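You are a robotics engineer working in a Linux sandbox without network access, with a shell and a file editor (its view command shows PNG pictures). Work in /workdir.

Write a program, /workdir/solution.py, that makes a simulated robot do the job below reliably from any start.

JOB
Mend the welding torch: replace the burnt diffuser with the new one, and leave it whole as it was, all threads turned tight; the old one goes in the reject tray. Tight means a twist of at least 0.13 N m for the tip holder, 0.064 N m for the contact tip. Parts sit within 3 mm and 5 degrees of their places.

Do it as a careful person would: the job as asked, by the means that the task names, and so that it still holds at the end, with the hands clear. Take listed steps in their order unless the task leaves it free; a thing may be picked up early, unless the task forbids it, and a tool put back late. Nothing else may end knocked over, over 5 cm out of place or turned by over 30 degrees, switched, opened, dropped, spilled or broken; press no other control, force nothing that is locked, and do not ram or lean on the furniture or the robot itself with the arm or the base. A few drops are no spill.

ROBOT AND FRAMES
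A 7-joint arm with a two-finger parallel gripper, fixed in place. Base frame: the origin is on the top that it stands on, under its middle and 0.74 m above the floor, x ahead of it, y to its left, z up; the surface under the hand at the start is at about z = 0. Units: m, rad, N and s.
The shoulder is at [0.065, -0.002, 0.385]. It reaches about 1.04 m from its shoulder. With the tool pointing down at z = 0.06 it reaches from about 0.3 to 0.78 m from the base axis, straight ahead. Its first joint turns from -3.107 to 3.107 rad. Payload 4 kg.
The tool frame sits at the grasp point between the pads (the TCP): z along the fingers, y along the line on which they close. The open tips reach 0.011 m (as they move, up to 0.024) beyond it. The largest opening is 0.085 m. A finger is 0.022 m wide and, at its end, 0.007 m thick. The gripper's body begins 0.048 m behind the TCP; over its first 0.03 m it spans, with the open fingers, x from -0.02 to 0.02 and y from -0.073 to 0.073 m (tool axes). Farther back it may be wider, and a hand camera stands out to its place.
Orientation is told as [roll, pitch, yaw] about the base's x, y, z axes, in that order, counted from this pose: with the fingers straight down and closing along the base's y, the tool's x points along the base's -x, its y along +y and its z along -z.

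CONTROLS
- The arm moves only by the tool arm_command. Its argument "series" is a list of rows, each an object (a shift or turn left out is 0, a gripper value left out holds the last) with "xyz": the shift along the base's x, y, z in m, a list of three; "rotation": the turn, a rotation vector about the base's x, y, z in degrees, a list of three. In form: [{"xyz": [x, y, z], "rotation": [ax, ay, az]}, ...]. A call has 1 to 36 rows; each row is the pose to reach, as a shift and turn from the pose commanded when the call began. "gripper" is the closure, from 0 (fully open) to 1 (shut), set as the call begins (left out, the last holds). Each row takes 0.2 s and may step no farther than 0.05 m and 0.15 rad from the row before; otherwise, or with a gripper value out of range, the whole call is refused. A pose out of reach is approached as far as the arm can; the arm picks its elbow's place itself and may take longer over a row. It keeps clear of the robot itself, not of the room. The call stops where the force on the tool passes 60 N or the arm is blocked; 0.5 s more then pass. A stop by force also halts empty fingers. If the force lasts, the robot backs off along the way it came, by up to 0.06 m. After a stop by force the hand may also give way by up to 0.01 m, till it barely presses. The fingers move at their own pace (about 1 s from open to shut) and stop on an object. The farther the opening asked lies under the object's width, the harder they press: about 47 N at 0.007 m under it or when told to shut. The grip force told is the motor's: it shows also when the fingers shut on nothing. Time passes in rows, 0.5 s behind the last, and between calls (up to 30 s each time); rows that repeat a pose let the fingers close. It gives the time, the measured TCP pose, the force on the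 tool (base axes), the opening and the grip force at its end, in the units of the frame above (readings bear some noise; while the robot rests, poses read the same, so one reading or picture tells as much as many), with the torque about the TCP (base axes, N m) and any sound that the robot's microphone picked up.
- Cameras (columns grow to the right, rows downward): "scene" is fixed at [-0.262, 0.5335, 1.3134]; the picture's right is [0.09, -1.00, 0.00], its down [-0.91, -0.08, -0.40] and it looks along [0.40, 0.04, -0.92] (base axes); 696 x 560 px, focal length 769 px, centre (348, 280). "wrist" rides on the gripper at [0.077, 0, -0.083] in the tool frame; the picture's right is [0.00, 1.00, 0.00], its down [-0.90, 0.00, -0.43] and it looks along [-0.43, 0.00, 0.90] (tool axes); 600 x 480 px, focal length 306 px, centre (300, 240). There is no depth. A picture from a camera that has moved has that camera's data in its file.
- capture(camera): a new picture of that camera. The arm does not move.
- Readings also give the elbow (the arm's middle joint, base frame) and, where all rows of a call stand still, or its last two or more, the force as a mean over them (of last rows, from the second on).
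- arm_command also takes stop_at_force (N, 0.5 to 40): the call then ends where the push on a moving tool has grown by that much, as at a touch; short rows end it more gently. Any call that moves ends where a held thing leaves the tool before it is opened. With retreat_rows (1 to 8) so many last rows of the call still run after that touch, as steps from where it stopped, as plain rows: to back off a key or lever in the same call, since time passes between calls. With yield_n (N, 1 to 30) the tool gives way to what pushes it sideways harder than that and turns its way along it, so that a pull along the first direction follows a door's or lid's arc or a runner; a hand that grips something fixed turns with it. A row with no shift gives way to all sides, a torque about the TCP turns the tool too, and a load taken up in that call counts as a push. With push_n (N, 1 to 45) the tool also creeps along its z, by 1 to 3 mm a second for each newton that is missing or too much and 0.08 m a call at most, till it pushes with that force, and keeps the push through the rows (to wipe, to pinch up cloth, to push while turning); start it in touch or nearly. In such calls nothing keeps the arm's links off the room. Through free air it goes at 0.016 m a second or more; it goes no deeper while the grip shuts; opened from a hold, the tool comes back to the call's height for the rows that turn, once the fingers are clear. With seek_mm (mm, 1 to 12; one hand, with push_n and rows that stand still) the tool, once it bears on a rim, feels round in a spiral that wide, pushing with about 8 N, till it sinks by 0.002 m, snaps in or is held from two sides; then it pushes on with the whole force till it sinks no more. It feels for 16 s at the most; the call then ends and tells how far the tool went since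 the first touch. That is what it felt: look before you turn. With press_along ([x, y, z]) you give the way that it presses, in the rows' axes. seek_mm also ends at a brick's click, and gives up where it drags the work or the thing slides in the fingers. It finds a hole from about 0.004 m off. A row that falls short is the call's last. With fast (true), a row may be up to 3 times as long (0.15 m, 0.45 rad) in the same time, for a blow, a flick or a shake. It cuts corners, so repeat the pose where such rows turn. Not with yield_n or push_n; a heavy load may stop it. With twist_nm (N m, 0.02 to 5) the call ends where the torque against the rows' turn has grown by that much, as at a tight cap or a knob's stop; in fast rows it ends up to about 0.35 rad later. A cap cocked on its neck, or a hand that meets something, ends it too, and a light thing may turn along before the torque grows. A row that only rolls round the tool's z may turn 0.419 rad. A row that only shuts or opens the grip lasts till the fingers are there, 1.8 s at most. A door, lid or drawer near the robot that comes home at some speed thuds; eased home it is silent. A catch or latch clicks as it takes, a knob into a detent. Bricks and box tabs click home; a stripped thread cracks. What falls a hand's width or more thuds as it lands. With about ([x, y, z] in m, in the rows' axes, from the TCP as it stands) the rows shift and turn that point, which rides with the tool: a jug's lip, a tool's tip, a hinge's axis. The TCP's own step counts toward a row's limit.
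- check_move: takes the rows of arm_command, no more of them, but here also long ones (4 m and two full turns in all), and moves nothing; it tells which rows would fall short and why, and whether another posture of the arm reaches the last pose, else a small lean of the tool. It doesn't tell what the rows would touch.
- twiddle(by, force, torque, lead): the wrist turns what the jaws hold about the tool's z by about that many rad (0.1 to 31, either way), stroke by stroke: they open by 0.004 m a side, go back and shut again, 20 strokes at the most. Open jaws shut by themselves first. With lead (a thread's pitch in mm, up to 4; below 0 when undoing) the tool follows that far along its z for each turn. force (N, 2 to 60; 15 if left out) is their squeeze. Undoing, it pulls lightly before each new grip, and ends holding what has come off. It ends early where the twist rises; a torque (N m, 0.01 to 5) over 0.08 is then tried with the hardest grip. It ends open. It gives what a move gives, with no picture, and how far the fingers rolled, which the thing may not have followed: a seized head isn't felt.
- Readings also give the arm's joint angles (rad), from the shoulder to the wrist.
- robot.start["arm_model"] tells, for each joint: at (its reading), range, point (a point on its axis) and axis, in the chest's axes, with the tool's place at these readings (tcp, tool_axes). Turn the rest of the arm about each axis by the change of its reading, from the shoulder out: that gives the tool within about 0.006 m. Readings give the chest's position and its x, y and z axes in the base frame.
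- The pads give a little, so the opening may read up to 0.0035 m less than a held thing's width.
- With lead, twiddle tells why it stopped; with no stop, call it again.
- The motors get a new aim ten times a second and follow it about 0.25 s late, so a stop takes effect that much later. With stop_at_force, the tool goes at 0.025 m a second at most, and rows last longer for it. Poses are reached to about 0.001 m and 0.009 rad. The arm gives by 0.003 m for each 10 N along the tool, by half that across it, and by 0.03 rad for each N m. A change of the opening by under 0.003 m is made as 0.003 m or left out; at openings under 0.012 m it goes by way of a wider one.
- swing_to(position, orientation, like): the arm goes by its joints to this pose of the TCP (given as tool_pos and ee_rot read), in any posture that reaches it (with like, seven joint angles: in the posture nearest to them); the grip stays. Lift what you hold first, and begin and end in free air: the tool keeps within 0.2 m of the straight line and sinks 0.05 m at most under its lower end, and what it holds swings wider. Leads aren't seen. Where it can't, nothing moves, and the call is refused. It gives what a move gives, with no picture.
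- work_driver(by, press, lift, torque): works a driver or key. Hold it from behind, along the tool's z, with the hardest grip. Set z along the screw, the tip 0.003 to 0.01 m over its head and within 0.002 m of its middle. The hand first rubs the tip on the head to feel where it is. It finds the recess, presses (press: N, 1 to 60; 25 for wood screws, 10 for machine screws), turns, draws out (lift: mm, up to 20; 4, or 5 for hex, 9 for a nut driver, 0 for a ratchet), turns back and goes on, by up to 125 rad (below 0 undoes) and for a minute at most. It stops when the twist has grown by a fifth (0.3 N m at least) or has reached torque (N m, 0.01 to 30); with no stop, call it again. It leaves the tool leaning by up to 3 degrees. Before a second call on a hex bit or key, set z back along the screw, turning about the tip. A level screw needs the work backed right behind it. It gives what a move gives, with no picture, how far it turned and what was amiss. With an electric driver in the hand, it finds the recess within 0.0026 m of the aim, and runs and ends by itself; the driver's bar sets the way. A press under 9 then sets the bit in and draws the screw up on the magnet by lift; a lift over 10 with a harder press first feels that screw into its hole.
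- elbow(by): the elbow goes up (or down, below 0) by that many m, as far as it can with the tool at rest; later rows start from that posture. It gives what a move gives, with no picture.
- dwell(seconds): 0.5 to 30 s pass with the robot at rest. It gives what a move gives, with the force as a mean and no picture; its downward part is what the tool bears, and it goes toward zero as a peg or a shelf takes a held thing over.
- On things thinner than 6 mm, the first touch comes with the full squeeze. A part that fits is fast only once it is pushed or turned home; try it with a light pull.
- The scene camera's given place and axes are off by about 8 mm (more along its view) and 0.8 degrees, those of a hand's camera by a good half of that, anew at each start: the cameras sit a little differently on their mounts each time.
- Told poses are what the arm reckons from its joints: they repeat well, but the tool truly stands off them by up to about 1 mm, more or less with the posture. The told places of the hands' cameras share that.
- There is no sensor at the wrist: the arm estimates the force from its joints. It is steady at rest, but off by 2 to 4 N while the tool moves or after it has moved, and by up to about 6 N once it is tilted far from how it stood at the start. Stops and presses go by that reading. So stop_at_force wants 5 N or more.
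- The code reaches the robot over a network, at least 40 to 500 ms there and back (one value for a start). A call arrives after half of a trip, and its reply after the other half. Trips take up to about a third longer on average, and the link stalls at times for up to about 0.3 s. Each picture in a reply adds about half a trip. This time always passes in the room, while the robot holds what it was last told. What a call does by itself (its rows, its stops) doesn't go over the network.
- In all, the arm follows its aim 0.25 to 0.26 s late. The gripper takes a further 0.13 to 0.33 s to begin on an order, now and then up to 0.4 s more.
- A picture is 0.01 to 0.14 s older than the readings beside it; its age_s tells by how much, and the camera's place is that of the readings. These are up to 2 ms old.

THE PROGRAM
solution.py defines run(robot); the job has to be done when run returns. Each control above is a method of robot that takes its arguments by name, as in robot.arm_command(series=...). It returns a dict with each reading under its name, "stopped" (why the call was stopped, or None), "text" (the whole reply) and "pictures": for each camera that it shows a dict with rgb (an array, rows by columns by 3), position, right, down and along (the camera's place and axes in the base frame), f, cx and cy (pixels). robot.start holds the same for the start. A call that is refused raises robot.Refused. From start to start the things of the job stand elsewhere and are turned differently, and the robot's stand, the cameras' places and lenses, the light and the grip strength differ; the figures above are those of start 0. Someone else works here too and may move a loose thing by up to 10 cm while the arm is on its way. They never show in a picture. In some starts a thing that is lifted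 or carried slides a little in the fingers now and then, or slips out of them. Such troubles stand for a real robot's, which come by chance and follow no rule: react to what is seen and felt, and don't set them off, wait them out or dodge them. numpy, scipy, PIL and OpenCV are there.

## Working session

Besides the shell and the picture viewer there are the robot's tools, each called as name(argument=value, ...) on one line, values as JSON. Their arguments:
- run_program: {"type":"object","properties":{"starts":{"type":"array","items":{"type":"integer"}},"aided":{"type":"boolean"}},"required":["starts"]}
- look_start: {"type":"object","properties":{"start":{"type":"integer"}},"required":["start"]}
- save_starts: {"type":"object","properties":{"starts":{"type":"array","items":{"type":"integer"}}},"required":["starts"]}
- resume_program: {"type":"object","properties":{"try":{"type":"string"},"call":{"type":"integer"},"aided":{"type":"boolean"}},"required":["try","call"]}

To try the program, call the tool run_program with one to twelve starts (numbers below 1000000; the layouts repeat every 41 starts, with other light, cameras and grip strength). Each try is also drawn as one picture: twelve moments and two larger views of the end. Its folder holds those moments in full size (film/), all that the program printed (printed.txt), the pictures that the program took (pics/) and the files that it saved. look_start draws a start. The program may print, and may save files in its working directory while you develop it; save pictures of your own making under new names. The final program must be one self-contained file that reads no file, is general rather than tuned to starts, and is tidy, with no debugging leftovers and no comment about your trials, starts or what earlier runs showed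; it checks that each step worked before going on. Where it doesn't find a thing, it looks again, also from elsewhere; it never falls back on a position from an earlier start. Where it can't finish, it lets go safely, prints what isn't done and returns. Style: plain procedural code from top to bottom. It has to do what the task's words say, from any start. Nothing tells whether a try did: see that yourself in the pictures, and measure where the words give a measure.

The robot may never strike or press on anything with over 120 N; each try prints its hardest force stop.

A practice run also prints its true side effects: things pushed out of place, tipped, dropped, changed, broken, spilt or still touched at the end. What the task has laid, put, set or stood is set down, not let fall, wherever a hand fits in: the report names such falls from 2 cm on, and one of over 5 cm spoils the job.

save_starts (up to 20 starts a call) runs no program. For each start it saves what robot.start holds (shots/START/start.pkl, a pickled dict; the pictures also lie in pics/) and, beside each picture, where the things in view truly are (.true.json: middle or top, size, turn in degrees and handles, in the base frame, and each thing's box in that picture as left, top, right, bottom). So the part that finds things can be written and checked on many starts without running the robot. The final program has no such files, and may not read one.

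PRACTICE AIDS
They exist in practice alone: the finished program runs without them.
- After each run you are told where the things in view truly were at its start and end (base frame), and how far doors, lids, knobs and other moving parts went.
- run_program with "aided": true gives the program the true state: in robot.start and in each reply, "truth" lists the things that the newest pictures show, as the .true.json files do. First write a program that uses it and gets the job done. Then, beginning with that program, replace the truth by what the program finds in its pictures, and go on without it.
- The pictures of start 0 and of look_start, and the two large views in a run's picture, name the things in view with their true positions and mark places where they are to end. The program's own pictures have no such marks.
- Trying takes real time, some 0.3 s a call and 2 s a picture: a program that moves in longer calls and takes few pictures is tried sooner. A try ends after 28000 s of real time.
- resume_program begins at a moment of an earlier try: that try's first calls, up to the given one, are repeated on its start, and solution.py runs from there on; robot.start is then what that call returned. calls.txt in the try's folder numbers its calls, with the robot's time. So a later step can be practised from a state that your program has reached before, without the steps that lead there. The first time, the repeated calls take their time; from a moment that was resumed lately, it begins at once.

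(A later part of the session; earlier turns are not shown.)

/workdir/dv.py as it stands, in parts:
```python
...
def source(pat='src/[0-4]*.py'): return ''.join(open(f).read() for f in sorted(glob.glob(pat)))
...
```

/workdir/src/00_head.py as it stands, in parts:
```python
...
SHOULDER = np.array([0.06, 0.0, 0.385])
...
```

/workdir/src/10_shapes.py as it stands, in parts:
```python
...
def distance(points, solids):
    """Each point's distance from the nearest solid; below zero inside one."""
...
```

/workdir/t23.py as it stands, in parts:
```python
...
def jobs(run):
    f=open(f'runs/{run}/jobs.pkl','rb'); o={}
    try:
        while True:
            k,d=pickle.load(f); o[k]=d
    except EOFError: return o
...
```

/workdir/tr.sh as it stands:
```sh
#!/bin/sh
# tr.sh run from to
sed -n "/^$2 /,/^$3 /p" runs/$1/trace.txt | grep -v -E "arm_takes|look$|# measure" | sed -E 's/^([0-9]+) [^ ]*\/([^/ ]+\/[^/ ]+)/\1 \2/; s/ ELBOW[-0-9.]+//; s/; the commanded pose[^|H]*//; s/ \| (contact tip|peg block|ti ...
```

run_program(starts=[0,2,9,12,18,21,25,34,39,23,28,29], aided=true)

```text
start 0: the program ran to its end; ended at 968 s after 235 calls; force stops 0; side effects: none; picture: runs/034_start0/film.png
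truly, at the start (base frame, m): new diffuser middle [0.245, 0.546, 0.019], turned 117.0 degrees; contact tip middle [0.28, 0.52, 0.161], turned -90.0 degrees; torch nozzle middle [0.28, 0.52, 0.133], turned -90.0 degrees; scrap top [0.27, 0.77, 0.004], turned -90.0 degrees
truly, at the end (base frame, m): contact tip middle [0.28, 0.52, 0.16], turned -40.0 degrees; torch nozzle middle [0.28, 0.52, 0.133], turned -91.0 degrees; burnt diffuser middle [0.266, 0.753, 0.013], turned -87.0 degrees; scrap top [0.271, 0.771, 0.004], turned -90.0 degrees; torch leaflet middle [0.507, 0.41, 0.133], turned -97.0 degrees; peg block middle [0.22, 0.35, 0.01], turned -90.0 degrees; tip block middle [0.32, 0.31, 0.007], turned -90.0 degrees; reject tray middle [0.271, 0.771, 0.015], turned -90.0 degrees
[235] The torch is mended, and the burnt diffuser is in the reject tray.

start 2: the program ran to its end; ended at 940 s after 431 calls; force stops 0; side effects: none; picture: runs/034_start2/film.png
truly, at the start (base frame, m): new diffuser middle [0.474, 0.162, 0.009], turned -159.0 degrees; contact tip middle [0.52, 0.07, 0.161], turned -180.0 degrees; torch nozzle middle [0.52, 0.07, 0.133], turned 180.0 degrees; scrap top [0.77, 0.08, 0.004], turned 180.0 degrees; torch leaflet middle [0.609, -0.139, 0.133], turned 166.0 degrees
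truly, at the end (base frame, m): contact tip middle [0.52, 0.07, 0.16], turned 141.0 degrees; torch nozzle middle [0.52, 0.07, 0.133], turned -155.0 degrees; burnt diffuser middle [0.752, 0.078, 0.013], turned 174.0 degrees; scrap top [0.774, 0.08, 0.004], turned 179.0 degrees; torch leaflet middle [0.609, -0.139, 0.133], turned 166.0 degrees; peg block middle [0.35, 0.13, 0.01], turned 180.0 degrees; tip block middle [0.31, 0.03, 0.007], turned 180.0 degrees; reject tray middle [0.774, 0.08, 0.015], turned 179.0 degrees
[431] The torch is mended, and the burnt diffuser is in the reject tray.

start 9: the program ran to its end; ended at 971 s after 470 calls; force stops 0; side effects: none; picture: runs/034_start9/film.png
truly, at the start (base frame, m): new diffuser middle [0.499, 0.031, 0.009], turned 60.0 degrees; contact tip middle [0.47, 0.12, 0.161], turned -180.0 degrees; torch nozzle middle [0.47, 0.12, 0.133], turned 180.0 degrees; scrap top [0.72, 0.13, 0.004], turned 180.0 degrees; torch leaflet middle [0.439, -0.105, 0.133], turned 177.0 degrees
truly, at the end (base frame, m): contact tip middle [0.47, 0.12, 0.16], turned 16.0 degrees; torch nozzle middle [0.47, 0.12, 0.133], turned -179.0 degrees; burnt diffuser middle [0.701, 0.127, 0.013], turned 176.0 degrees; scrap top [0.72, 0.131, 0.004], turned -180.0 degrees; torch leaflet middle [0.439, -0.105, 0.133], turned 177.0 degrees; peg block middle [0.3, 0.18, 0.01], turned 180.0 degrees; tip block middle [0.26, 0.08, 0.007], turned 180.0 degrees; reject tray middle [0.72, 0.131, 0.015], turned -180.0 degrees
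[470] The torch is mended, and the burnt diffuser is in the reject tray.

start 12: the program ran to its end; ended at 827 s after 299 calls; force stops 0; side effects: none; picture: runs/034_start12/film.png
truly, at the start (base frame, m): new diffuser middle [0.531, 0.094, 0.019], turned 111.0 degrees; contact tip middle [0.52, 0.12, 0.161], turned -180.0 degrees; torch nozzle middle [0.52, 0.12, 0.133], turned 180.0 degrees; scrap top [0.77, 0.13, 0.004], turned 180.0 degrees
truly, at the end (base frame, m): contact tip middle [0.52, 0.12, 0.16], turned 148.0 degrees; torch nozzle middle [0.52, 0.12, 0.133], turned 180.0 degrees; burnt diffuser middle [0.75, 0.126, 0.013], turned 176.0 degrees; scrap top [0.771, 0.13, 0.004], turned 180.0 degrees; torch leaflet middle [0.469, -0.082, 0.133], turned 175.0 degrees; peg block middle [0.35, 0.18, 0.01], turned 180.0 degrees; tip block middle [0.31, 0.08, 0.007], turned 180.0 degrees; reject tray middle [0.771, 0.13, 0.015], turned 180.0 degrees
[299] The torch is mended, and the burnt diffuser is in the reject tray.

start 18: the program ran to its end; ended at 930 s after 508 calls; force stops 0; side effects: none; picture: runs/034_start18/film.png
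truly, at the start (base frame, m): new diffuser middle [0.558, 0.145, 0.009], turned -116.0 degrees; contact tip middle [0.47, 0.22, 0.161], turned -180.0 degrees; torch nozzle middle [0.47, 0.22, 0.133], turned 180.0 degrees; scrap top [0.72, 0.23, 0.004], turned 180.0 degrees; torch leaflet middle [0.527, -0.065, 0.133], turned 167.0 degrees
truly, at the end (base frame, m): contact tip middle [0.47, 0.22, 0.16], turned 159.0 degrees; torch nozzle middle [0.47, 0.22, 0.133], turned -169.0 degrees; burnt diffuser middle [0.702, 0.222, 0.013], turned -172.0 degrees; scrap top [0.721, 0.23, 0.004], turned 180.0 degrees; peg block middle [0.3, 0.28, 0.01], turned 180.0 degrees; torch leaflet middle [0.527, -0.065, 0.133], turned 167.0 degrees; tip block middle [0.26, 0.18, 0.007], turned 180.0 degrees; reject tray middle [0.721, 0.23, 0.015], turned 180.0 degrees
[508] The torch is mended, and the burnt diffuser is in the reject tray.

start 21: the program ran to its end; ended at 575 s after 192 calls; force stops 0; side effects: none; picture: runs/034_start21/film.png
truly, at the start (base frame, m): new diffuser middle [0.516, 0.115, 0.01], turned 2.0 degrees; contact tip middle [0.47, 0.17, 0.161], turned -180.0 degrees; torch nozzle middle [0.47, 0.17, 0.133], turned 180.0 degrees; scrap top [0.72, 0.18, 0.004], turned 180.0 degrees; peg block middle [0.3, 0.23, 0.01], turned 180.0 degrees; torch leaflet middle [0.571, -0.04, 0.133], turned 180.0 degrees; tip block middle [0.26, 0.13, 0.007], turned 180.0 degrees
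truly, at the end (base frame, m): insulating ring middle [0.47, 0.17, 0.109], turned -180.0 degrees; new diffuser middle [0.371, 0.311, 0.01], turned 0.0 degrees; tip holder middle [0.505, 0.249, 0.01], turned -76.0 degrees; contact tip middle [0.51, 0.229, 0.007], turned -76.0 degrees; torch nozzle middle [0.559, 0.31, 0.014], turned 126.0 degrees; burnt diffuser middle [0.7, 0.175, 0.013], turned -176.0 degrees; scrap top [0.721, 0.18, 0.004], turned 180.0 degrees; peg block middle [0.3, 0.23, 0.01], turned 180.0 degrees; tip block middle [0.26, 0.13, 0.007], turned 180.0 degrees; torch leaflet middle [0.571, -0.04, 0.133], turned 180.0 degrees; reject tray middle [0.721, 0.18, 0.015], turned 180.0 degrees
[192] Stopped: the arm keeps running into something. Not done: fit the new diffuser; screw the tip holder on tight; tighten the contact tip; push the nozzle on.

start 25: the program ran to its end; ended at 905 s after 452 calls; force stops 0; side effects: none; picture: runs/034_start25/film.png
truly, at the start (base frame, m): new diffuser middle [0.011, 0.631, 0.009], turned -122.0 degrees; contact tip middle [0.18, 0.52, 0.161], turned -90.0 degrees; torch nozzle middle [0.18, 0.52, 0.133], turned -90.0 degrees; scrap top [0.17, 0.77, 0.004], turned -90.0 degrees; peg block middle [0.12, 0.35, 0.01], turned -90.0 degrees
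truly, at the end (base frame, m): contact tip middle [0.18, 0.52, 0.16], turned -93.0 degrees; torch nozzle middle [0.18, 0.52, 0.133], turned -88.0 degrees; burnt diffuser middle [0.167, 0.751, 0.013], turned -84.0 degrees; scrap top [0.17, 0.771, 0.004], turned -90.0 degrees; peg block middle [0.12, 0.35, 0.01], turned -90.0 degrees; torch leaflet middle [0.436, 0.407, 0.133], turned -90.0 degrees; tip block middle [0.22, 0.31, 0.007], turned -90.0 degrees; reject tray middle [0.17, 0.771, 0.015], turned -90.0 degrees
[452] The torch is mended, and the burnt diffuser is in the reject tray.

start 34: the program ran to its end; ended at 1253 s after 678 calls; force stops 0; side effects: none; picture: runs/034_start34/film.png
truly, at the start (base frame, m): new diffuser middle [0.452, -0.237, 0.019], turned -79.0 degrees; contact tip middle [0.417, -0.247, 0.161], turned 135.0 degrees; torch nozzle middle [0.417, -0.247, 0.133], turned 135.0 degrees; scrap top [0.601, -0.417, 0.004], turned 135.0 degrees
truly, at the end (base frame, m): contact tip middle [0.417, -0.247, 0.16], turned 89.0 degrees; torch nozzle middle [0.417, -0.247, 0.133], turned 131.0 degrees; burnt diffuser middle [0.585, -0.405, 0.013], turned 132.0 degrees; scrap top [0.602, -0.417, 0.004], turned 135.0 degrees; peg block middle [0.339, -0.085, 0.01], turned 135.0 degrees; torch leaflet middle [0.19, -0.421, 0.133], turned 133.0 degrees; tip block middle [0.24, -0.127, 0.007], turned 135.0 degrees; reject tray middle [0.602, -0.417, 0.015], turned 135.0 degrees
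[678] The torch is mended, and the burnt diffuser is in the reject tray.

start 39: the program ran to its end; ended at 970 s after 425 calls; force stops 0; side effects: none; picture: runs/034_start39/film.png
truly, at the start (base frame, m): new diffuser middle [0.311, 0.335, 0.019], turned 135.0 degrees; contact tip middle [0.52, 0.22, 0.161], turned -180.0 degrees; torch nozzle middle [0.52, 0.22, 0.133], turned 180.0 degrees; scrap top [0.77, 0.23, 0.004], turned 180.0 degrees; peg block middle [0.358, 0.324, 0.01], turned 172.0 degrees
truly, at the end (base frame, m): contact tip middle [0.52, 0.22, 0.16], turned -142.0 degrees; torch nozzle middle [0.52, 0.22, 0.133], turned -138.0 degrees; burnt diffuser middle [0.752, 0.224, 0.013], turned -174.0 degrees; scrap top [0.771, 0.23, 0.004], turned -180.0 degrees; torch leaflet middle [0.508, -0.044, 0.133], turned 170.0 degrees; peg block middle [0.358, 0.324, 0.01], turned 172.0 degrees; tip block middle [0.31, 0.18, 0.007], turned 180.0 degrees; reject tray middle [0.771, 0.23, 0.015], turned -180.0 degrees
[425] The torch is mended, and the burnt diffuser is in the reject tray.

start 23: the program ran to its end; ended at 1282 s after 808 calls; force stops 0; side effects: none; picture: runs/034_start23/film.png
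truly, at the start (base frame, m): new diffuser middle [0.32, 0.25, 0.009], turned 1.0 degrees; tip holder middle [0.42, 0.12, 0.14], turned -180.0 degrees; contact tip middle [0.42, 0.12, 0.161], turned -180.0 degrees; torch nozzle middle [0.42, 0.12, 0.133], turned 180.0 degrees; scrap top [0.67, 0.13, 0.004], turned 180.0 degrees; torch leaflet middle [0.537, -0.087, 0.133], turned 176.0 degrees; reject tray middle [0.67, 0.13, 0.015], turned 180.0 degrees
truly, at the end (base frame, m): contact tip middle [0.42, 0.12, 0.16], turned -149.0 degrees; torch nozzle middle [0.42, 0.12, 0.133], turned 93.0 degrees; burnt diffuser middle [0.651, 0.126, 0.013], turned 177.0 degrees; scrap top [0.671, 0.13, 0.004], turned -180.0 degrees; torch leaflet middle [0.537, -0.087, 0.133], turned 176.0 degrees; peg block middle [0.25, 0.18, 0.01], turned 180.0 degrees; tip block middle [0.21, 0.08, 0.007], turned 180.0 degrees; reject tray middle [0.671, 0.13, 0.015], turned -180.0 degrees
[806] The torch is mended, and the burnt diffuser is in the reject tray.

start 28: the program ran to its end; ended at 1186 s after 694 calls; force stops 0; side effects: none; picture: runs/034_start28/film.png
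truly, at the start (base frame, m): new diffuser middle [0.554, 0.132, 0.009], turned -53.0 degrees; contact tip middle [0.47, 0.22, 0.161], turned -180.0 degrees; torch nozzle middle [0.47, 0.22, 0.133], turned 180.0 degrees; scrap top [0.72, 0.23, 0.004], turned 180.0 degrees; torch leaflet middle [0.551, -0.043, 0.133], turned -176.0 degrees
truly, at the end (base frame, m): contact tip middle [0.47, 0.22, 0.16], turned 160.0 degrees; torch nozzle middle [0.47, 0.22, 0.133], turned -136.0 degrees; burnt diffuser middle [0.703, 0.224, 0.013], turned 172.0 degrees; scrap top [0.721, 0.23, 0.004], turned -180.0 degrees; peg block middle [0.3, 0.28, 0.01], turned 180.0 degrees; torch leaflet middle [0.551, -0.043, 0.133], turned -176.0 degrees; tip block middle [0.26, 0.18, 0.007], turned 180.0 degrees; reject tray middle [0.721, 0.23, 0.015], turned -180.0 degrees
[694] The torch is mended, and the burnt diffuser is in the reject tray.

start 29: the program ran to its end; ended at 1333 s after 797 calls; force stops 0; side effects: none; picture: runs/034_start29/film.png
truly, at the start (base frame, m): new diffuser middle [0.48, 0.318, 0.009], turned -143.0 degrees; tip holder middle [0.42, 0.22, 0.14], turned -180.0 degrees; contact tip middle [0.42, 0.22, 0.161], turned -180.0 degrees; torch nozzle middle [0.42, 0.22, 0.133], turned 180.0 degrees; scrap top [0.67, 0.23, 0.004], turned 180.0 degrees; torch leaflet middle [0.504, -0.062, 0.133], turned -168.0 degrees; reject tray middle [0.67, 0.23, 0.015], turned 180.0 degrees
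truly, at the end (base frame, m): contact tip middle [0.42, 0.22, 0.16], turned 164.0 degrees; torch nozzle middle [0.42, 0.22, 0.133], turned 167.0 degrees; burnt diffuser middle [0.651, 0.223, 0.013], turned 169.0 degrees; scrap top [0.671, 0.231, 0.004], turned 180.0 degrees; peg block middle [0.25, 0.28, 0.01], turned 180.0 degrees; torch leaflet middle [0.504, -0.062, 0.133], turned -168.0 degrees; tip block middle [0.21, 0.18, 0.007], turned 180.0 degrees; reject tray middle [0.671, 0.231, 0.015], turned 180.0 degrees
[797] The torch is mended, and the burnt diffuser is in the reject tray.
```

```bash
cd /workdir && cat > sb.sh <<'E'
#!/bin/sh
# setbacks per run
for d in runs/$1_start*; do printf "%s: " ${d#runs/}; awk '/^[0-9]+ /{n=$1} /PRINT/{sub(/.*PRINT /,""); sub(/Setback: the /,""); printf "[%s] %s ", n, substr($0,1,44)} /arm_takes/{c++} /swing|square_up/{s++} END{printf " {checks %d squares %d}\n",c,s}' $d/trace.txt | cut -c1-${2:-420}; done
E
chmod +x sb.sh; ./sb.sh 034; ./tr.sh 034_start21 100 192 200 | grep -v -E "look_round" | tail -42
```

```text
034_start0: [235] The torch is mended, and the burnt diffuser   {checks 32 squares 1}
034_start12: [299] The torch is mended, and the burnt diffuser   {checks 97 squares 38}
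034_start18: [508] The torch is mended, and the burnt diffuser   {checks 326 squares 154}
034_start2: [33] nozzle slipped out of the fingers. [431] The torch is mended, and the burnt diffuser   {checks 197 squares 80}
034_start21: [34] nozzle slipped out of the fingers. [80] tip holder slipped out of the fingers. [174] arm did not get through (stopped in row 21:  [176] arm did not get through (stopped in row 5: t [178] arm did not get through (it fell short). [180] arm did not get through (it fell short). [182] arm did not get through (stopped in row 2: t [184] arm did not get through (it fell short). [186] arm did not get through (it fell sho
034_start23: [33] nozzle slipped out of the fingers. [493] nozzle slipped out of the fingers. [550] arm did not get through (it fell short). [552] arm did not get through (it fell short). [676] arm did not get through (it fell short). [679] Setback: it found no way there; nothing move [682] Setback: it found no way there; nothing move [717] fingers missed the nozzle. [806] The torch is mended, and the burnt diffuser   {checks 476
034_start25: [452] The torch is mended, and the burnt diffuser   {checks 270 squares 127}
034_start28: [694] The torch is mended, and the burnt diffuser   {checks 512 squares 247}
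034_start29: [742] nozzle is not on its seat. [797] The torch is mended, and the burnt diffuser   {checks 563 squares 271}
034_start34: [678] The torch is mended, and the burnt diffuser   {checks 475 squares 227}
034_start39: [269] tip holder slipped out of the fingers. [425] The torch is mended, and the burnt diffuser   {checks 175 squares 69}
034_start9: [253] tip holder slipped out of the fingers. [470] The torch is mended, and the burnt diffuser   {checks 234 squares 100}
148 lift/travel t501 p[0.5167,0.1152,0.127] r[0,-0,-1.75] w0.0376 g0 F[1,0,-1]
149 lift/travel t502 p[0.516,0.1148,0.088] r[-0,0,-1.53] w0.0376 g0 F[0,-1,-1]
150 pick_up/lift t504 p[0.5169,0.1146,0.0676] r[0,0,-1.53] w0.0376 g0 F[-2,-1,-1]
151 lift/lower t507 p[0.5166,0.1148,0.0275] r[0,-0.01,-1.53] w0.0376 g0 F[0,1,0]
152 close_on/set_fingers t510 p[0.5166,0.1147,0.0276] r[0,-0.01,-1.53] w0.0192 g37 F[0,1,0] | new diffuser [0.517,0.115,0.01] y4 t90
153 pick_up/lift t512 p[0.5167,0.115,0.0908] r[-0,0.01,-1.53] w0.0192 g32 F[-1,0,-2] HAND[0,0,18]t90
157 set_down/travel t517 p[0.3696,0.311,0.0878] r[0,-0,-1.55] w0.0192 g32 F[0,-2,-0] HAND[0,0,18]t90
158 park/set_down t519 p[0.3701,0.3107,0.0477] r[-0.01,-0,-1.56] w0.0192 g31 F[2,0,0] HAND[0,0,18]t90
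159 set_down/lower t523 p[0.3705,0.3108,0.0256] r[0,-0,-1.56] w0.0192 g32 F[1,-2,1] STOP stopped in row 14: the force on the tool changed by as much as was askedHAND[0,0,16]t90
160 set_down/lower t524 p[0.3706,0.3107,0.0256] r[-0,0,-1.56] w0.0192 g31 F[1,-1,0] STOP stopped in row 4: the force on the tool changed by as much as was askedHAND[0,0,16]t90
161 let_go/set_fingers t526 p[0.3706,0.3106,0.0256] r[-0,0,-1.56] w0.0372 g0 F[1,-1,-0]
162 park/set_down t528 p[0.3702,0.31,0.0878] r[0,-0,-1.55] w0.0372 g0 F[-0,-0,-2]
   # lying? new diffuser [0.3707 0.312  1.577 ] 0.9047 0.0 [0.9, 0.9, 0.82, 0.83, 0.56, 0.57]
   # holes 0.99996215
   # grip [ 0.3709  0.2926  0.026   1.577  -0.9008] 0.02 0.67 0.038
173 lift/set_fingers t543 p[0.37,0.3115,0.1254] r[-0,0,2.53] w0.0372 g0 F[-1,-2,-2]
174 lift/travel t553 p[0.3681,0.272,0.1193] r[-0,0.77,-1.88] w0.0372 g0 F[1,-3,1] STOP stopped in row 21: the arm was blocked (upper arm on something outside)
   # PRINT Setback: the arm did not get through (stopped in row 21: the arm was blocked (upper arm on something outside)
175 back_off/set_fingers t554 p[0.368,0.272,0.1193] r[-0,0.77,-1.88] w0.0452 g0 F[1,-3,1]
176 back_off t556 p[0.3516,0.2598,0.14] r[-0.03,0.78,-1.87] w0.0452 g0 F[1,-2,-0] STOP stopped in row 5: the arm was blocked (upper arm on something outside)
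   # PRINT Setback: the arm did not get through (stopped in row 5: the arm was blocked (upper arm on something outside)
177 back_off/set_fingers t557 p[0.3511,0.2612,0.1397] r[-0.03,0.78,-1.87] w0.0532 g0 F[1,-2,0]
178 back_off t558 p[0.3439,0.2584,0.1491] r[-0.01,0.78,-1.85] w0.0532 g0 F[1,-2,-0]
   # PRINT Setback: the arm did not get through (it fell short).
179 back_off/set_fingers t560 p[0.3432,0.2595,0.1489] r[-0.02,0.78,-1.84] w0.0612 g0 F[1,-2,-0]
180 back_off t561 p[0.3406,0.2603,0.1504] r[-0.03,0.79,-1.84] w0.0612 g0 F[1,-2,1]
   # PRINT Setback: the arm did not get through (it fell short).
181 back_off/set_fingers t562 p[0.3406,0.2601,0.1509] r[-0.02,0.79,-1.84] w0.0692 g0 F[1,-2,1]
182 back_off t564 p[0.3377,0.2616,0.1537] r[-0.04,0.79,-1.84] w0.0692 g0 F[1,-1,1] STOP stopped in row 2: the arm was blocked (upper arm on something outside)
   # PRINT Setback: the arm did not get through (stopped in row 2: the arm was blocked (upper arm on something outside)
183 back_off/set_fingers t565 p[0.3374,0.2618,0.1536] r[-0.04,0.79,-1.84] w0.0772 g0 F[1,-1,1]
184 back_off t566 p[0.3367,0.2613,0.1551] r[-0.03,0.78,-1.84] w0.0772 g0 F[0,-0,0]
   # PRINT Setback: the arm did not get through (it fell short).
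185 back_off/set_fingers t568 p[0.3351,0.2631,0.1551] r[-0.04,0.79,-1.83] w0.0852 g0 F[1,-1,0]
186 back_off t568 p[0.3339,0.2635,0.1562] r[-0.04,0.79,-1.83] w0.0852 g0 F[0,-2,0]
   # PRINT Setback: the arm did not get through (it fell short).
187 back_off/set_fingers t569 p[0.3335,0.2638,0.1563] r[-0.04,0.79,-1.82] w0.0852 g0 F[-0,-2,0]
188 back_off t571 p[0.3319,0.2639,0.1578] r[-0.04,0.79,-1.82] w0.0852 g0 F[-0,-2,0] STOP stopped in row 2: the arm was blocked (upper arm on something outside)
189 back_off/set_fingers t572 p[0.3321,0.264,0.1579] r[-0.04,0.79,-1.82] w0.0852 g0 F[-0,-1,1]
190 stand_down/back_off t573 p[0.331,0.2642,0.1598] r[-0.04,0.79,-1.82] w0.0852 g0 F[-0,-2,0]
191 back_off/set_fingers t574 p[0.3308,0.2642,0.1596] r[-0.04,0.79,-1.81] w0.0852 g0 F[-1,-2,1]
192 stand_down/back_off t575 p[0.3278,0.2657,0.1614] r[-0.05,0.8,-1.81] w0.0852 g0 F[-0,-2,2]
```

```bash
cd /workdir && grep -E "^[0-9]+ " runs/034_start28/trace.txt | awk '{print $2}' | sort | uniq -c | sort -rn | head -6; grep -m6 -n square_up runs/034_start28/trace.txt | cut -c1-200; echo; ./tr.sh 034_start23 493 720 200 | grep -v -E "look_round/travel|grip_on_torch" | head -60; ./tr.sh 034_start29 725 760 220
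```

```text
    247 put_aside/park/has_room/arm_takes
    246 put_aside/park/has_room/arm_takes/square_up
     14 screw_on/twiddle
     13 put_aside/get_off_torch/unscrew_holder/twiddle
      8 survey/calibrate/travel
      8 push_on
70:58 put_aside/park/has_room/arm_takes/square_up t338 p[0.4702,0.2192,0.202] r[0.0,0.0,1.06] w0.0167 g59 F[0.0,-1.0,-0.0] ELBOW-0.18
72:60 put_aside/park/has_room/arm_takes/square_up t340 p[0.47,0.2192,0.2019] r[0.0,0.0,1.06] w0.0167 g59 F[-0.0,0.0,-1.0] ELBOW-0.17
74:62 put_aside/park/has_room/arm_takes/square_up t341 p[0.4701,0.2192,0.2019] r[0.0,0.0,1.06] w0.0167 g59 F[-0.0,0.0,-0.0] ELBOW-0.17
76:64 put_aside/park/has_room/arm_takes/square_up t343 p[0.4701,0.2192,0.202] r[0.0,0.0,1.06] w0.0167 g59 F[-0.0,0.0,-0.0] ELBOW-0.17
78:66 put_aside/park/has_room/arm_takes/square_up t344 p[0.4701,0.2192,0.202] r[0.0,0.0,1.06] w0.0167 g58 F[-0.0,0.0,-0.0] ELBOW-0.17
80:68 put_aside/park/has_room/arm_takes/square_up t346 p[0.4701,0.2191,0.2019] r[0.0,0.0,1.06] w0.0167 g59 F[-0.0,0.0,-0.0] ELBOW-0.17

493 set_down/travel t906 p[0.3917,0.2687,0.119] r[0,-0.66,-2.46] w0.02 g0 F[1,0,-1] STOP stopped in row 18: the held thing left the toolHAND[15,9,119]t88
   # PRINT Setback: the nozzle slipped out of the fingers.
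494 back_off/set_fingers t907 p[0.3916,0.2688,0.1185] r[0,-0.66,-2.46] w0.0281 g0 F[1,-0,-1] | torch nozzle [0.35,0.229,0.014] y-24 t90
495 back_off t909 p[0.4246,0.296,0.1742] r[0,-0.66,-2.46] w0.0281 g0 F[1,0,-1]
500 close_on/set_fingers t919 p[0.4202,0.1202,0.1603] r[0,0,-2.82] w0.0211 g0 F[-0,1,1]
501 back_off/set_fingers t920 p[0.4203,0.1201,0.1601] r[0,0,-2.82] w0.0292 g0 F[0,1,0]
502 get_off_torch/back_off t922 p[0.4203,0.1199,0.2303] r[0,-0,-2.82] w0.0292 g0 F[-0,-1,-0]
   # spots [[0.356, 0.237, 0], [0.344, 0.209, 0], [0.368, 0.265, 0], [0.748, 0.141, 0]]
   # lying? nozzle [0.3517 0.2319 4.2988] 0.9316 0.0 [0.76, 0.93, 0.74, 0.66, 0.56, 0.56]
   # grip [0.3517 0.2319 0.0315 1.1572 0.    ] 0.028 0.0 0.046
523 lift/set_fingers t950 p[0.3557,0.2367,0.1247] r[-0,-0,-1.06] w0.0459 g0 F[0,-1,-1]
524 lift/travel t952 p[0.3518,0.2318,0.0913] r[0,0.01,-1.98] w0.0459 g0 F[-0,1,-1]
525 pick_up/lift t953 p[0.3519,0.2315,0.0712] r[0,-0.01,-1.98] w0.0459 g0 F[0,-0,1]
526 lift/lower t957 p[0.3519,0.2326,0.0314] r[0,0,-1.98] w0.0459 g0 F[0,1,0]
527 close_on/set_fingers t959 p[0.352,0.2327,0.0315] r[0,0,-1.98] w0.0274 g45 F[0,1,0] | torch nozzle [0.351,0.229,0.014] y-24 t90
528 pick_up/lift t961 p[0.3513,0.2313,0.0949] r[0,0,-1.98] w0.0274 g45 F[-0,-1,-2] HAND[-4,0,18]t90
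533 set_down/travel t965 p[0.3604,0.2395,0.0915] r[-0,0,3.02] w0.0274 g46 F[-1,0,-2] HAND[-3,0,18]t90
534 park/set_down t967 p[0.3604,0.2394,0.0517] r[0,-0,3.01] w0.0274 g45 F[2,-0,-1] HAND[-4,0,18]t90
535 set_down/lower t970 p[0.3602,0.2396,0.0317] r[0,0,3.01] w0.0274 g46 F[-0,-0,-0] STOP stopped in row 14: the force on the tool changed by as much as was askedHAND[-4,0,18]t90
536 set_down/lower t972 p[0.3604,0.2397,0.0317] r[0,0,3.01] w0.0274 g45 F[-0,-1,0] STOP stopped in row 4: the force on the tool changed by as much as was askedHAND[-4,0,18]t90
537 let_go/set_fingers t973 p[0.3604,0.2397,0.0316] r[0,0,3.01] w0.0455 g0 F[0,-0,-0] | torch nozzle [0.356,0.237,0.014] y83 t90
538 park/set_down t975 p[0.3596,0.2405,0.0918] r[0,0,3.02] w0.0455 g0 F[0,-0,-1]
   # lying? nozzle [ 0.3597  0.2363 -3.2716] 0.936 0.0 [0.94, 0.78, 0.78, 0.69, 0.61, 0.58]
   # grip [ 0.3415  0.2387  0.026  -0.13   -0.9008] 0.028 0.67 0.046
549 lift/set_fingers t987 p[0.3594,0.2405,0.125] r[-0,-0,-1.06] w0.0451 g0 F[-0,-1,-1]
550 lift/travel t991 p[0.328,0.2423,0.122] r[0,0.43,-2.13] w0.0451 g0 F[-1,0,1]
   # PRINT Setback: the arm did not get through (it fell short).
551 back_off/set_fingers t992 p[0.3281,0.2424,0.1219] r[0,0.43,-2.13] w0.0536 g0 F[-1,0,1]
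552 back_off t996 p[0.3223,0.2313,0.1543] r[0,0.43,-2.13] w0.0533 g0 F[0,-1,-0]
   # PRINT Setback: the arm did not get through (it fell short).
553 back_off/set_fingers t997 p[0.3224,0.2313,0.1543] r[0,0.43,-2.13] w0.0611 g0 F[0,-1,-0]
554 back_off t999 p[0.3075,0.2064,0.2185] r[-0,0.42,-2.13] w0.0611 g0 F[0,-1,-0]
675 travel/square_up t1059 p[0.3074,0.2066,0.2183] r[-0,0.42,-2.13] w0.0611 g0 F[0,-0,0]
   # PRINT Setback: the arm did not get through (it fell short).
677 back_off/set_fingers t1063 p[0.4064,0.1295,0.2909] r[0,0.05,-1.5] w0.0692 g0 F[-0,1,-0]
679 travel/square_up t1066 p[0.3996,0.1144,0.3393] r[0,-0,-1.54] w0.0462 g0 F[1,1,-2]
   # PRINT Setback: it found no way there; nothing moved.
680 back_off/set_fingers t1067 p[0.3996,0.1145,0.3393] r[0,-0,-1.54] w0.0544 g0 F[1,1,-2]
682 travel/square_up t1070 p[0.4007,0.1145,0.3391] r[0,-0,-1.55] w0.0462 g0 F[0,1,-2]
   # PRINT Setback: it found no way there; nothing moved.
683 back_off/set_fingers t1071 p[0.4008,0.1141,0.3391] r[0,-0,-1.55] w0.0544 g0 F[0,1,-1]
685 travel/square_up t1073 p[0.4008,0.1141,0.3391] r[0,-0,-1.55] w0.0462 g0 F[0,1,-2]
686 travel/square_up t1086 p[0.4018,0.1133,0.3398] r[-0,0,-2.82] w0.0462 g0 F[0,0,-1]
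690 close_on/set_fingers t1094 p[0.4201,0.1198,0.1597] r[-0,-0,-2.82] w0.0215 g0 F[0,-0,1]
691 back_off/set_fingers t1096 p[0.4201,0.1198,0.1597] r[-0,-0,-2.82] w0.0296 g0 F[0,-0,1]
692 get_off_torch/back_off t1098 p[0.4198,0.1201,0.2303] r[0,-0,-2.82] w0.0296 g0 F[0,0,-1]
   # spots [[0.368, 0.236, 0], [0.336, 0.236, 0], [0.4, 0.232, 0], [0.744, 0.084, 0]]
   # lying? nozzle [ 0.3596  0.2361 -3.2749] 0.9058 0.0 [0.91, 0.76, 0.75, 0.67, 0.58, 0.6]
   # grip [0.3451 0.2381 0.0281 3.0083 0.67  ] 0.028 -0.9008 0.046
713 lift/set_fingers t1126 p[0.3676,0.2361,0.1252] r[0,-0,-1.09] w0.0462 g0 F[1,1,-0]
714 lift/travel t1130 p[0.3077,0.2432,0.075] r[-0,-0.67,-0.13] w0.0462 g0 F[-1,-0,0] | torch nozzle [0.401,0.289,0.014] y140 t90
715 pick_up/lift t1131 p[0.3212,0.2414,0.0591] r[-0,-0.67,-0.13] w0.0462 g0 F[0,-1,-0]
716 lift/lower t1134 p[0.3447,0.2379,0.0285] r[0,-0.67,-0.14] w0.0462 g0 F[0,-0,-0] | torch nozzle [0.402,0.288,0.014] y144 t90
717 close_on/set_fingers t1136 p[0.3446,0.2379,0.0285] r[0,-0.67,-0.13] w0.0215 g0 F[0,-0,-0]
   # PRINT Setback: the fingers missed the nozzle.
718 back_off/set_fingers t1137 p[0.3446,0.2379,0.0285] r[0,-0.67,-0.13] w0.0296 g0 F[0,-0,-0]
719 back_off t1139 p[0.3011,0.2441,0.0832] r[0.01,-0.67,-0.13] w0.0296 g0 F[-0,-1,-1]
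725 slip_over/lower t1200 p[0.4195,0.2199,0.1834] r[-0,0,-2.6] w0.0279 g31 F[-1,-2,-1] HAND[0,0,26]t0
726 slip_over/lower t1203 p[0.42,0.22,0.1612] r[-0,0,-2.6] w0.0279 g31 F[-2,-2,-1] STOP stopped in row 11: the force on the tool changed by as much as was askedHAND[1,1,27]t1
727 slip_over/lower t1205 p[0.42,0.2201,0.1612] r[-0,0,-2.6] w0.0279 g31 F[-1,-1,-0] STOP stopped in row 4: the force on the tool changed by as much as was askedHAND[1,1,27]t1
   # touch [0.     0.0004 0.0014]
728 push_on t1206 p[0.4202,0.2202,0.1611] r[-0,0,-2.6] w0.0279 g30 F[-2,-2,4] HAND[1,1,27]t1
729 push_on t1208 p[0.4202,0.2202,0.161] r[-0,0,-2.6] w0.0279 g30 F[-3,-2,6] HAND[1,1,27]t1
730 push_on t1209 p[0.4203,0.2203,0.1609] r[0,0,-2.6] w0.0279 g31 F[-4,-3,10] HAND[0,1,27]t1
731 push_on t1211 p[0.4208,0.2204,0.1605] r[0,0,-2.6] w0.0279 g30 F[-3,-3,14] HAND[0,0,26]t1
732 push_on t1212 p[0.4207,0.2206,0.1595] r[0,0.01,-2.59] w0.0279 g31 F[-4,-2,17] HAND[0,0,26]t2
733 push_on t1214 p[0.421,0.221,0.1574] r[0.01,0.01,-2.59] w0.0279 g31 F[-4,-2,16] HAND[0,0,23]t2
734 push_on t1215 p[0.4214,0.2211,0.1557] r[0.01,0.01,-2.59] w0.0279 g31 F[-4,-2,17] HAND[-1,0,22]t2
735 push_on t1216 p[0.4214,0.2214,0.1537] r[0.01,0.01,-2.6] w0.0279 g31 F[-3,-2,16] HAND[-1,0,20]t2
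736 push_on t1218 p[0.4217,0.2216,0.152] r[0.01,0.01,-2.6] w0.0279 g31 F[-2,-2,17] HAND[-1,0,18]t2
737 push_on t1219 p[0.4219,0.2216,0.1496] r[0.01,0.01,-2.6] w0.0279 g30 F[-2,-2,16] HAND[-1,0,16]t2
738 push_on t1221 p[0.4206,0.2207,0.1498] r[0,0,-2.6] w0.0279 g30 F[1,1,-1] HAND[-1,0,16]t0
739 let_go/set_fingers t1223 p[0.4203,0.2196,0.1492] r[0,-0,-2.6] w0.0462 g0 F[0,1,0]
740 push_on/leave_seated t1225 p[0.4196,0.2191,0.2203] r[0,-0,-2.6] w0.0462 g0 F[0,-0,0]
741 rise_on_torch/travel t1227 p[0.4197,0.219,0.2207] r[0,0,-2.59] w0.0462 g0 F[0,-1,0]
   # rise 0.0018 0.0001
   # PRINT Setback: the nozzle is not on its seat.
743 back_off/set_fingers t1228 p[0.4196,0.2189,0.2206] r[0,0,-2.59] w0.0544 g0 F[0,-1,0]
744 back_off t1231 p[0.4191,0.2188,0.2908] r[0,0,-2.59] w0.0544 g0 F[-1,-1,-0]
745 grip_on_torch/set_fingers t1232 p[0.419,0.2189,0.2905] r[0,0,-2.59] w0.0462 g0 F[-1,-1,-0]
746 grip_on_torch/travel t1234 p[0.4199,0.2196,0.2299] r[0,0,-2.59] w0.0462 g0 F[-0,-2,-1]
747 get_off_torch/grip_on_torch t1235 p[0.4196,0.2195,0.2093] r[-0,-0,-2.6] w0.0462 g0 F[-1,-2,1]
748 grip_on_torch/lower t1239 p[0.4204,0.22,0.1598] r[0,0,-2.59] w0.0462 g0 F[-0,-1,0]
749 close_on/set_fingers t1241 p[0.4204,0.2201,0.16] r[0,0,-2.59] w0.0279 g30 F[-0,-1,0] | torch nozzle [0.42,0.219,0.134] y177 t1
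750 slip_over/get_off_torch t1245 p[0.4203,0.22,0.265] r[0,0,-2.59] w0.0279 g31 F[-0,-2,-2] HAND[0,0,25]t1
752 set_down/travel t1249 p[0.4793,0.34,0.1301] r[-0,0,-2.46] w0.0279 g31 F[-0,-2,-2] HAND[0,0,25]t1
753 park/set_down t1251 p[0.4801,0.3394,0.0899] r[-0,0,-2.46] w0.0279 g31 F[0,-3,0] HAND[0,0,26]t1
754 set_down/lower t1255 p[0.4799,0.3403,0.0686] r[0,-0,-2.46] w0.0279 g31 F[-1,-1,1] STOP stopped in row 14: the force on the tool changed by as much as was askedHAND[-1,1,26]t0
755 set_down/lower t1257 p[0.4799,0.3399,0.0686] r[0,-0,-2.46] w0.0279 g31 F[-1,-1,1] STOP stopped in row 4: the force on the tool changed by as much as was askedHAND[0,1,26]t0
756 let_go/set_fingers t1258 p[0.4799,0.34,0.0685] r[0,-0,-2.46] w0.0462 g0 F[-0,-1,1]
757 park/set_down t1260 p[0.4802,0.3394,0.13] r[-0,0,-2.46] w0.0462 g0 F[-1,-1,-0]
759 look_round/travel t1265 p[0.4798,0.339,0.1248] r[0,-0,2.43] w0.0462 g0 F[-0,-1,0]
```

```bash
cd /workdir && for f in runs/034_start*/trace.txt runs/022_start*/trace.txt runs/017_start*/trace.txt; do printf "%s " $(echo $f | cut -d/ -f2); grep -E "^[0-9]+ push_on t" $f | sed -E 's/.* g([0-9]+) F\[[^,]*,[^,]*,([-0-9]*)\.0\](.*)/g\1 \2 \3/; s/ELBOW[-0-9.]+//; s/HAND.*//; s/\|.*//' | awk '{if(NR==1)printf "%s: ",$1; printf "%s%s ",$2,($0~/snap/?"S":"")} END{print ""}'; done
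```

```text
034_start0 g41: 4 6 10 12 15 18 21S 1 
034_start12 g47: 6 10 12 16 19 21S 1 
034_start18 g43: 2 7 9 13 16 19S -1 
034_start2 g52: 4 8 10 14 17 20S -1 
034_start21 
034_start23 g46: 5 7 12 16 18S 0 
034_start25 g55: 5 8 10 13 16 18 22S 2 
034_start28 g34: 4 6 10 13 17 20 18S 0 
034_start29 g30: 4 6 10 14 17 16 17 16 17 16 -1 5 7 11 15 16 16 16 19 19S -0 
034_start34 g32: 4 8 12 14 17 18S -1 
034_start39 g46: 5 6 11 13 16 20 23S 1 
034_start9 g47: 4 8 12 14 18 20S -1 
022_start11 g31: 6 8 12 15 20 18S 2 
022_start12 
022_start13 g35: 6 8 12 14 17 19S 2 
022_start14 g43: 3 6 9 13 16 21S 1 
022_start2 g53: 4 6 10 14 17 20S 0 
022_start25 
022_start3 g36: 5 7 13 15 18 18 18S -0 
022_start32 g35: 3 5 11 13 16 16 18S -1 
022_start37 g46: 6 10 12 16 19 22S 2 
022_start5 g29: 4 6 10 13 16 18S 1 
022_start6 g37: 5 7 10 17 18 17S -0 
022_start9 g48: 3 6 10 14 18 21S -0 
017_start0 
017_start1 
017_start12 
017_start21 
017_start25 
017_start26 
017_start32 
017_start34 
017_start37 
017_start39 
017_start4 
017_start7 
```

```bash
cd /workdir && cat > t28.py <<'E'
from dv import *; from t23 import jobs
exec(source('src/*.py'))
J=jobs('034_start21')
for k in (173,174,176,182): print(k,J[k]['reply']['elbow'],J[k]['reply']['joint angles'],distance(np.array(J[k]['reply']['elbow']),J[k]['walls']).round(3))
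for r in sorted(glob.glob('runs/034_start*')):
    J=jobs(r[5:]); L=J[max(J)]; d=[(round(float(distance(np.array(j['reply']['elbow']),L['walls'])),2),k) for k,j in J.items()]
    print(r[5:],'shoulder',distance(SHOULDER,L['walls']).round(2),'min elbow',min(d),'min j6',min((j['reply']['joint angles'][5],k) for k,j in J.items()),'max j5',max((abs(j['reply']['joint angles'][4]),k) for k,j in J.items()))
E
python t28.py
```

```text
173 [0.226, 0.2229, 0.6999] [0.951, 0.719, 0.246, 1.888, -0.304, 0.569, -1.119] 0.487
174 [0.4051, -0.2299, 0.3152] [-0.562, 1.752, -1.45, 2.459, 2.276, 1.033, -0.757] 0.006
176 [0.398, -0.2461, 0.336] [-0.602, 1.703, -1.491, 2.506, 2.199, 1.002, -0.756] -0.008
182 [0.4001, -0.2461, 0.351] [-0.6, 1.667, -1.518, 2.529, 2.152, 0.979, -0.754] -0.009
034_start0 shoulder 0.56 min elbow (0.31, 59) min j6 (-0.325, 120) max j5 (0.864, 59)
034_start12 shoulder 0.26 min elbow (0.17, 45) min j6 (-0.112, 184) max j5 (0.948, 46)
034_start18 shoulder 0.22 min elbow (0.17, 56) min j6 (0.323, 368) max j5 (0.93, 56)
034_start2 shoulder 0.34 min elbow (0.2, 66) min j6 (-0.796, 382) max j5 (1.497, 387)
034_start21 shoulder 0.27 min elbow (-0.01, 176) min j6 (0.353, 159) max j5 (2.276, 175)
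034_start23 shoulder 0.32 min elbow (0.15, 682) min j6 (-2.051, 676) max j5 (2.112, 718)
034_start25 shoulder 0.51 min elbow (0.28, 56) min j6 (0.436, 430) max j5 (0.934, 56)
034_start28 shoulder 0.22 min elbow (0.16, 0) min j6 (0.134, 671) max j5 (0.935, 56)
034_start29 shoulder 0.22 min elbow (0.16, 57) min j6 (0.148, 669) max j5 (0.988, 56)
034_start34 shoulder 0.3 min elbow (0.17, 57) min j6 (0.157, 514) max j5 (0.89, 615)
034_start39 shoulder 0.22 min elbow (0.18, 59) min j6 (0.258, 37) max j5 (0.869, 58)
034_start9 shoulder 0.31 min elbow (0.18, 255) min j6 (0.328, 323) max j5 (0.953, 56)
```

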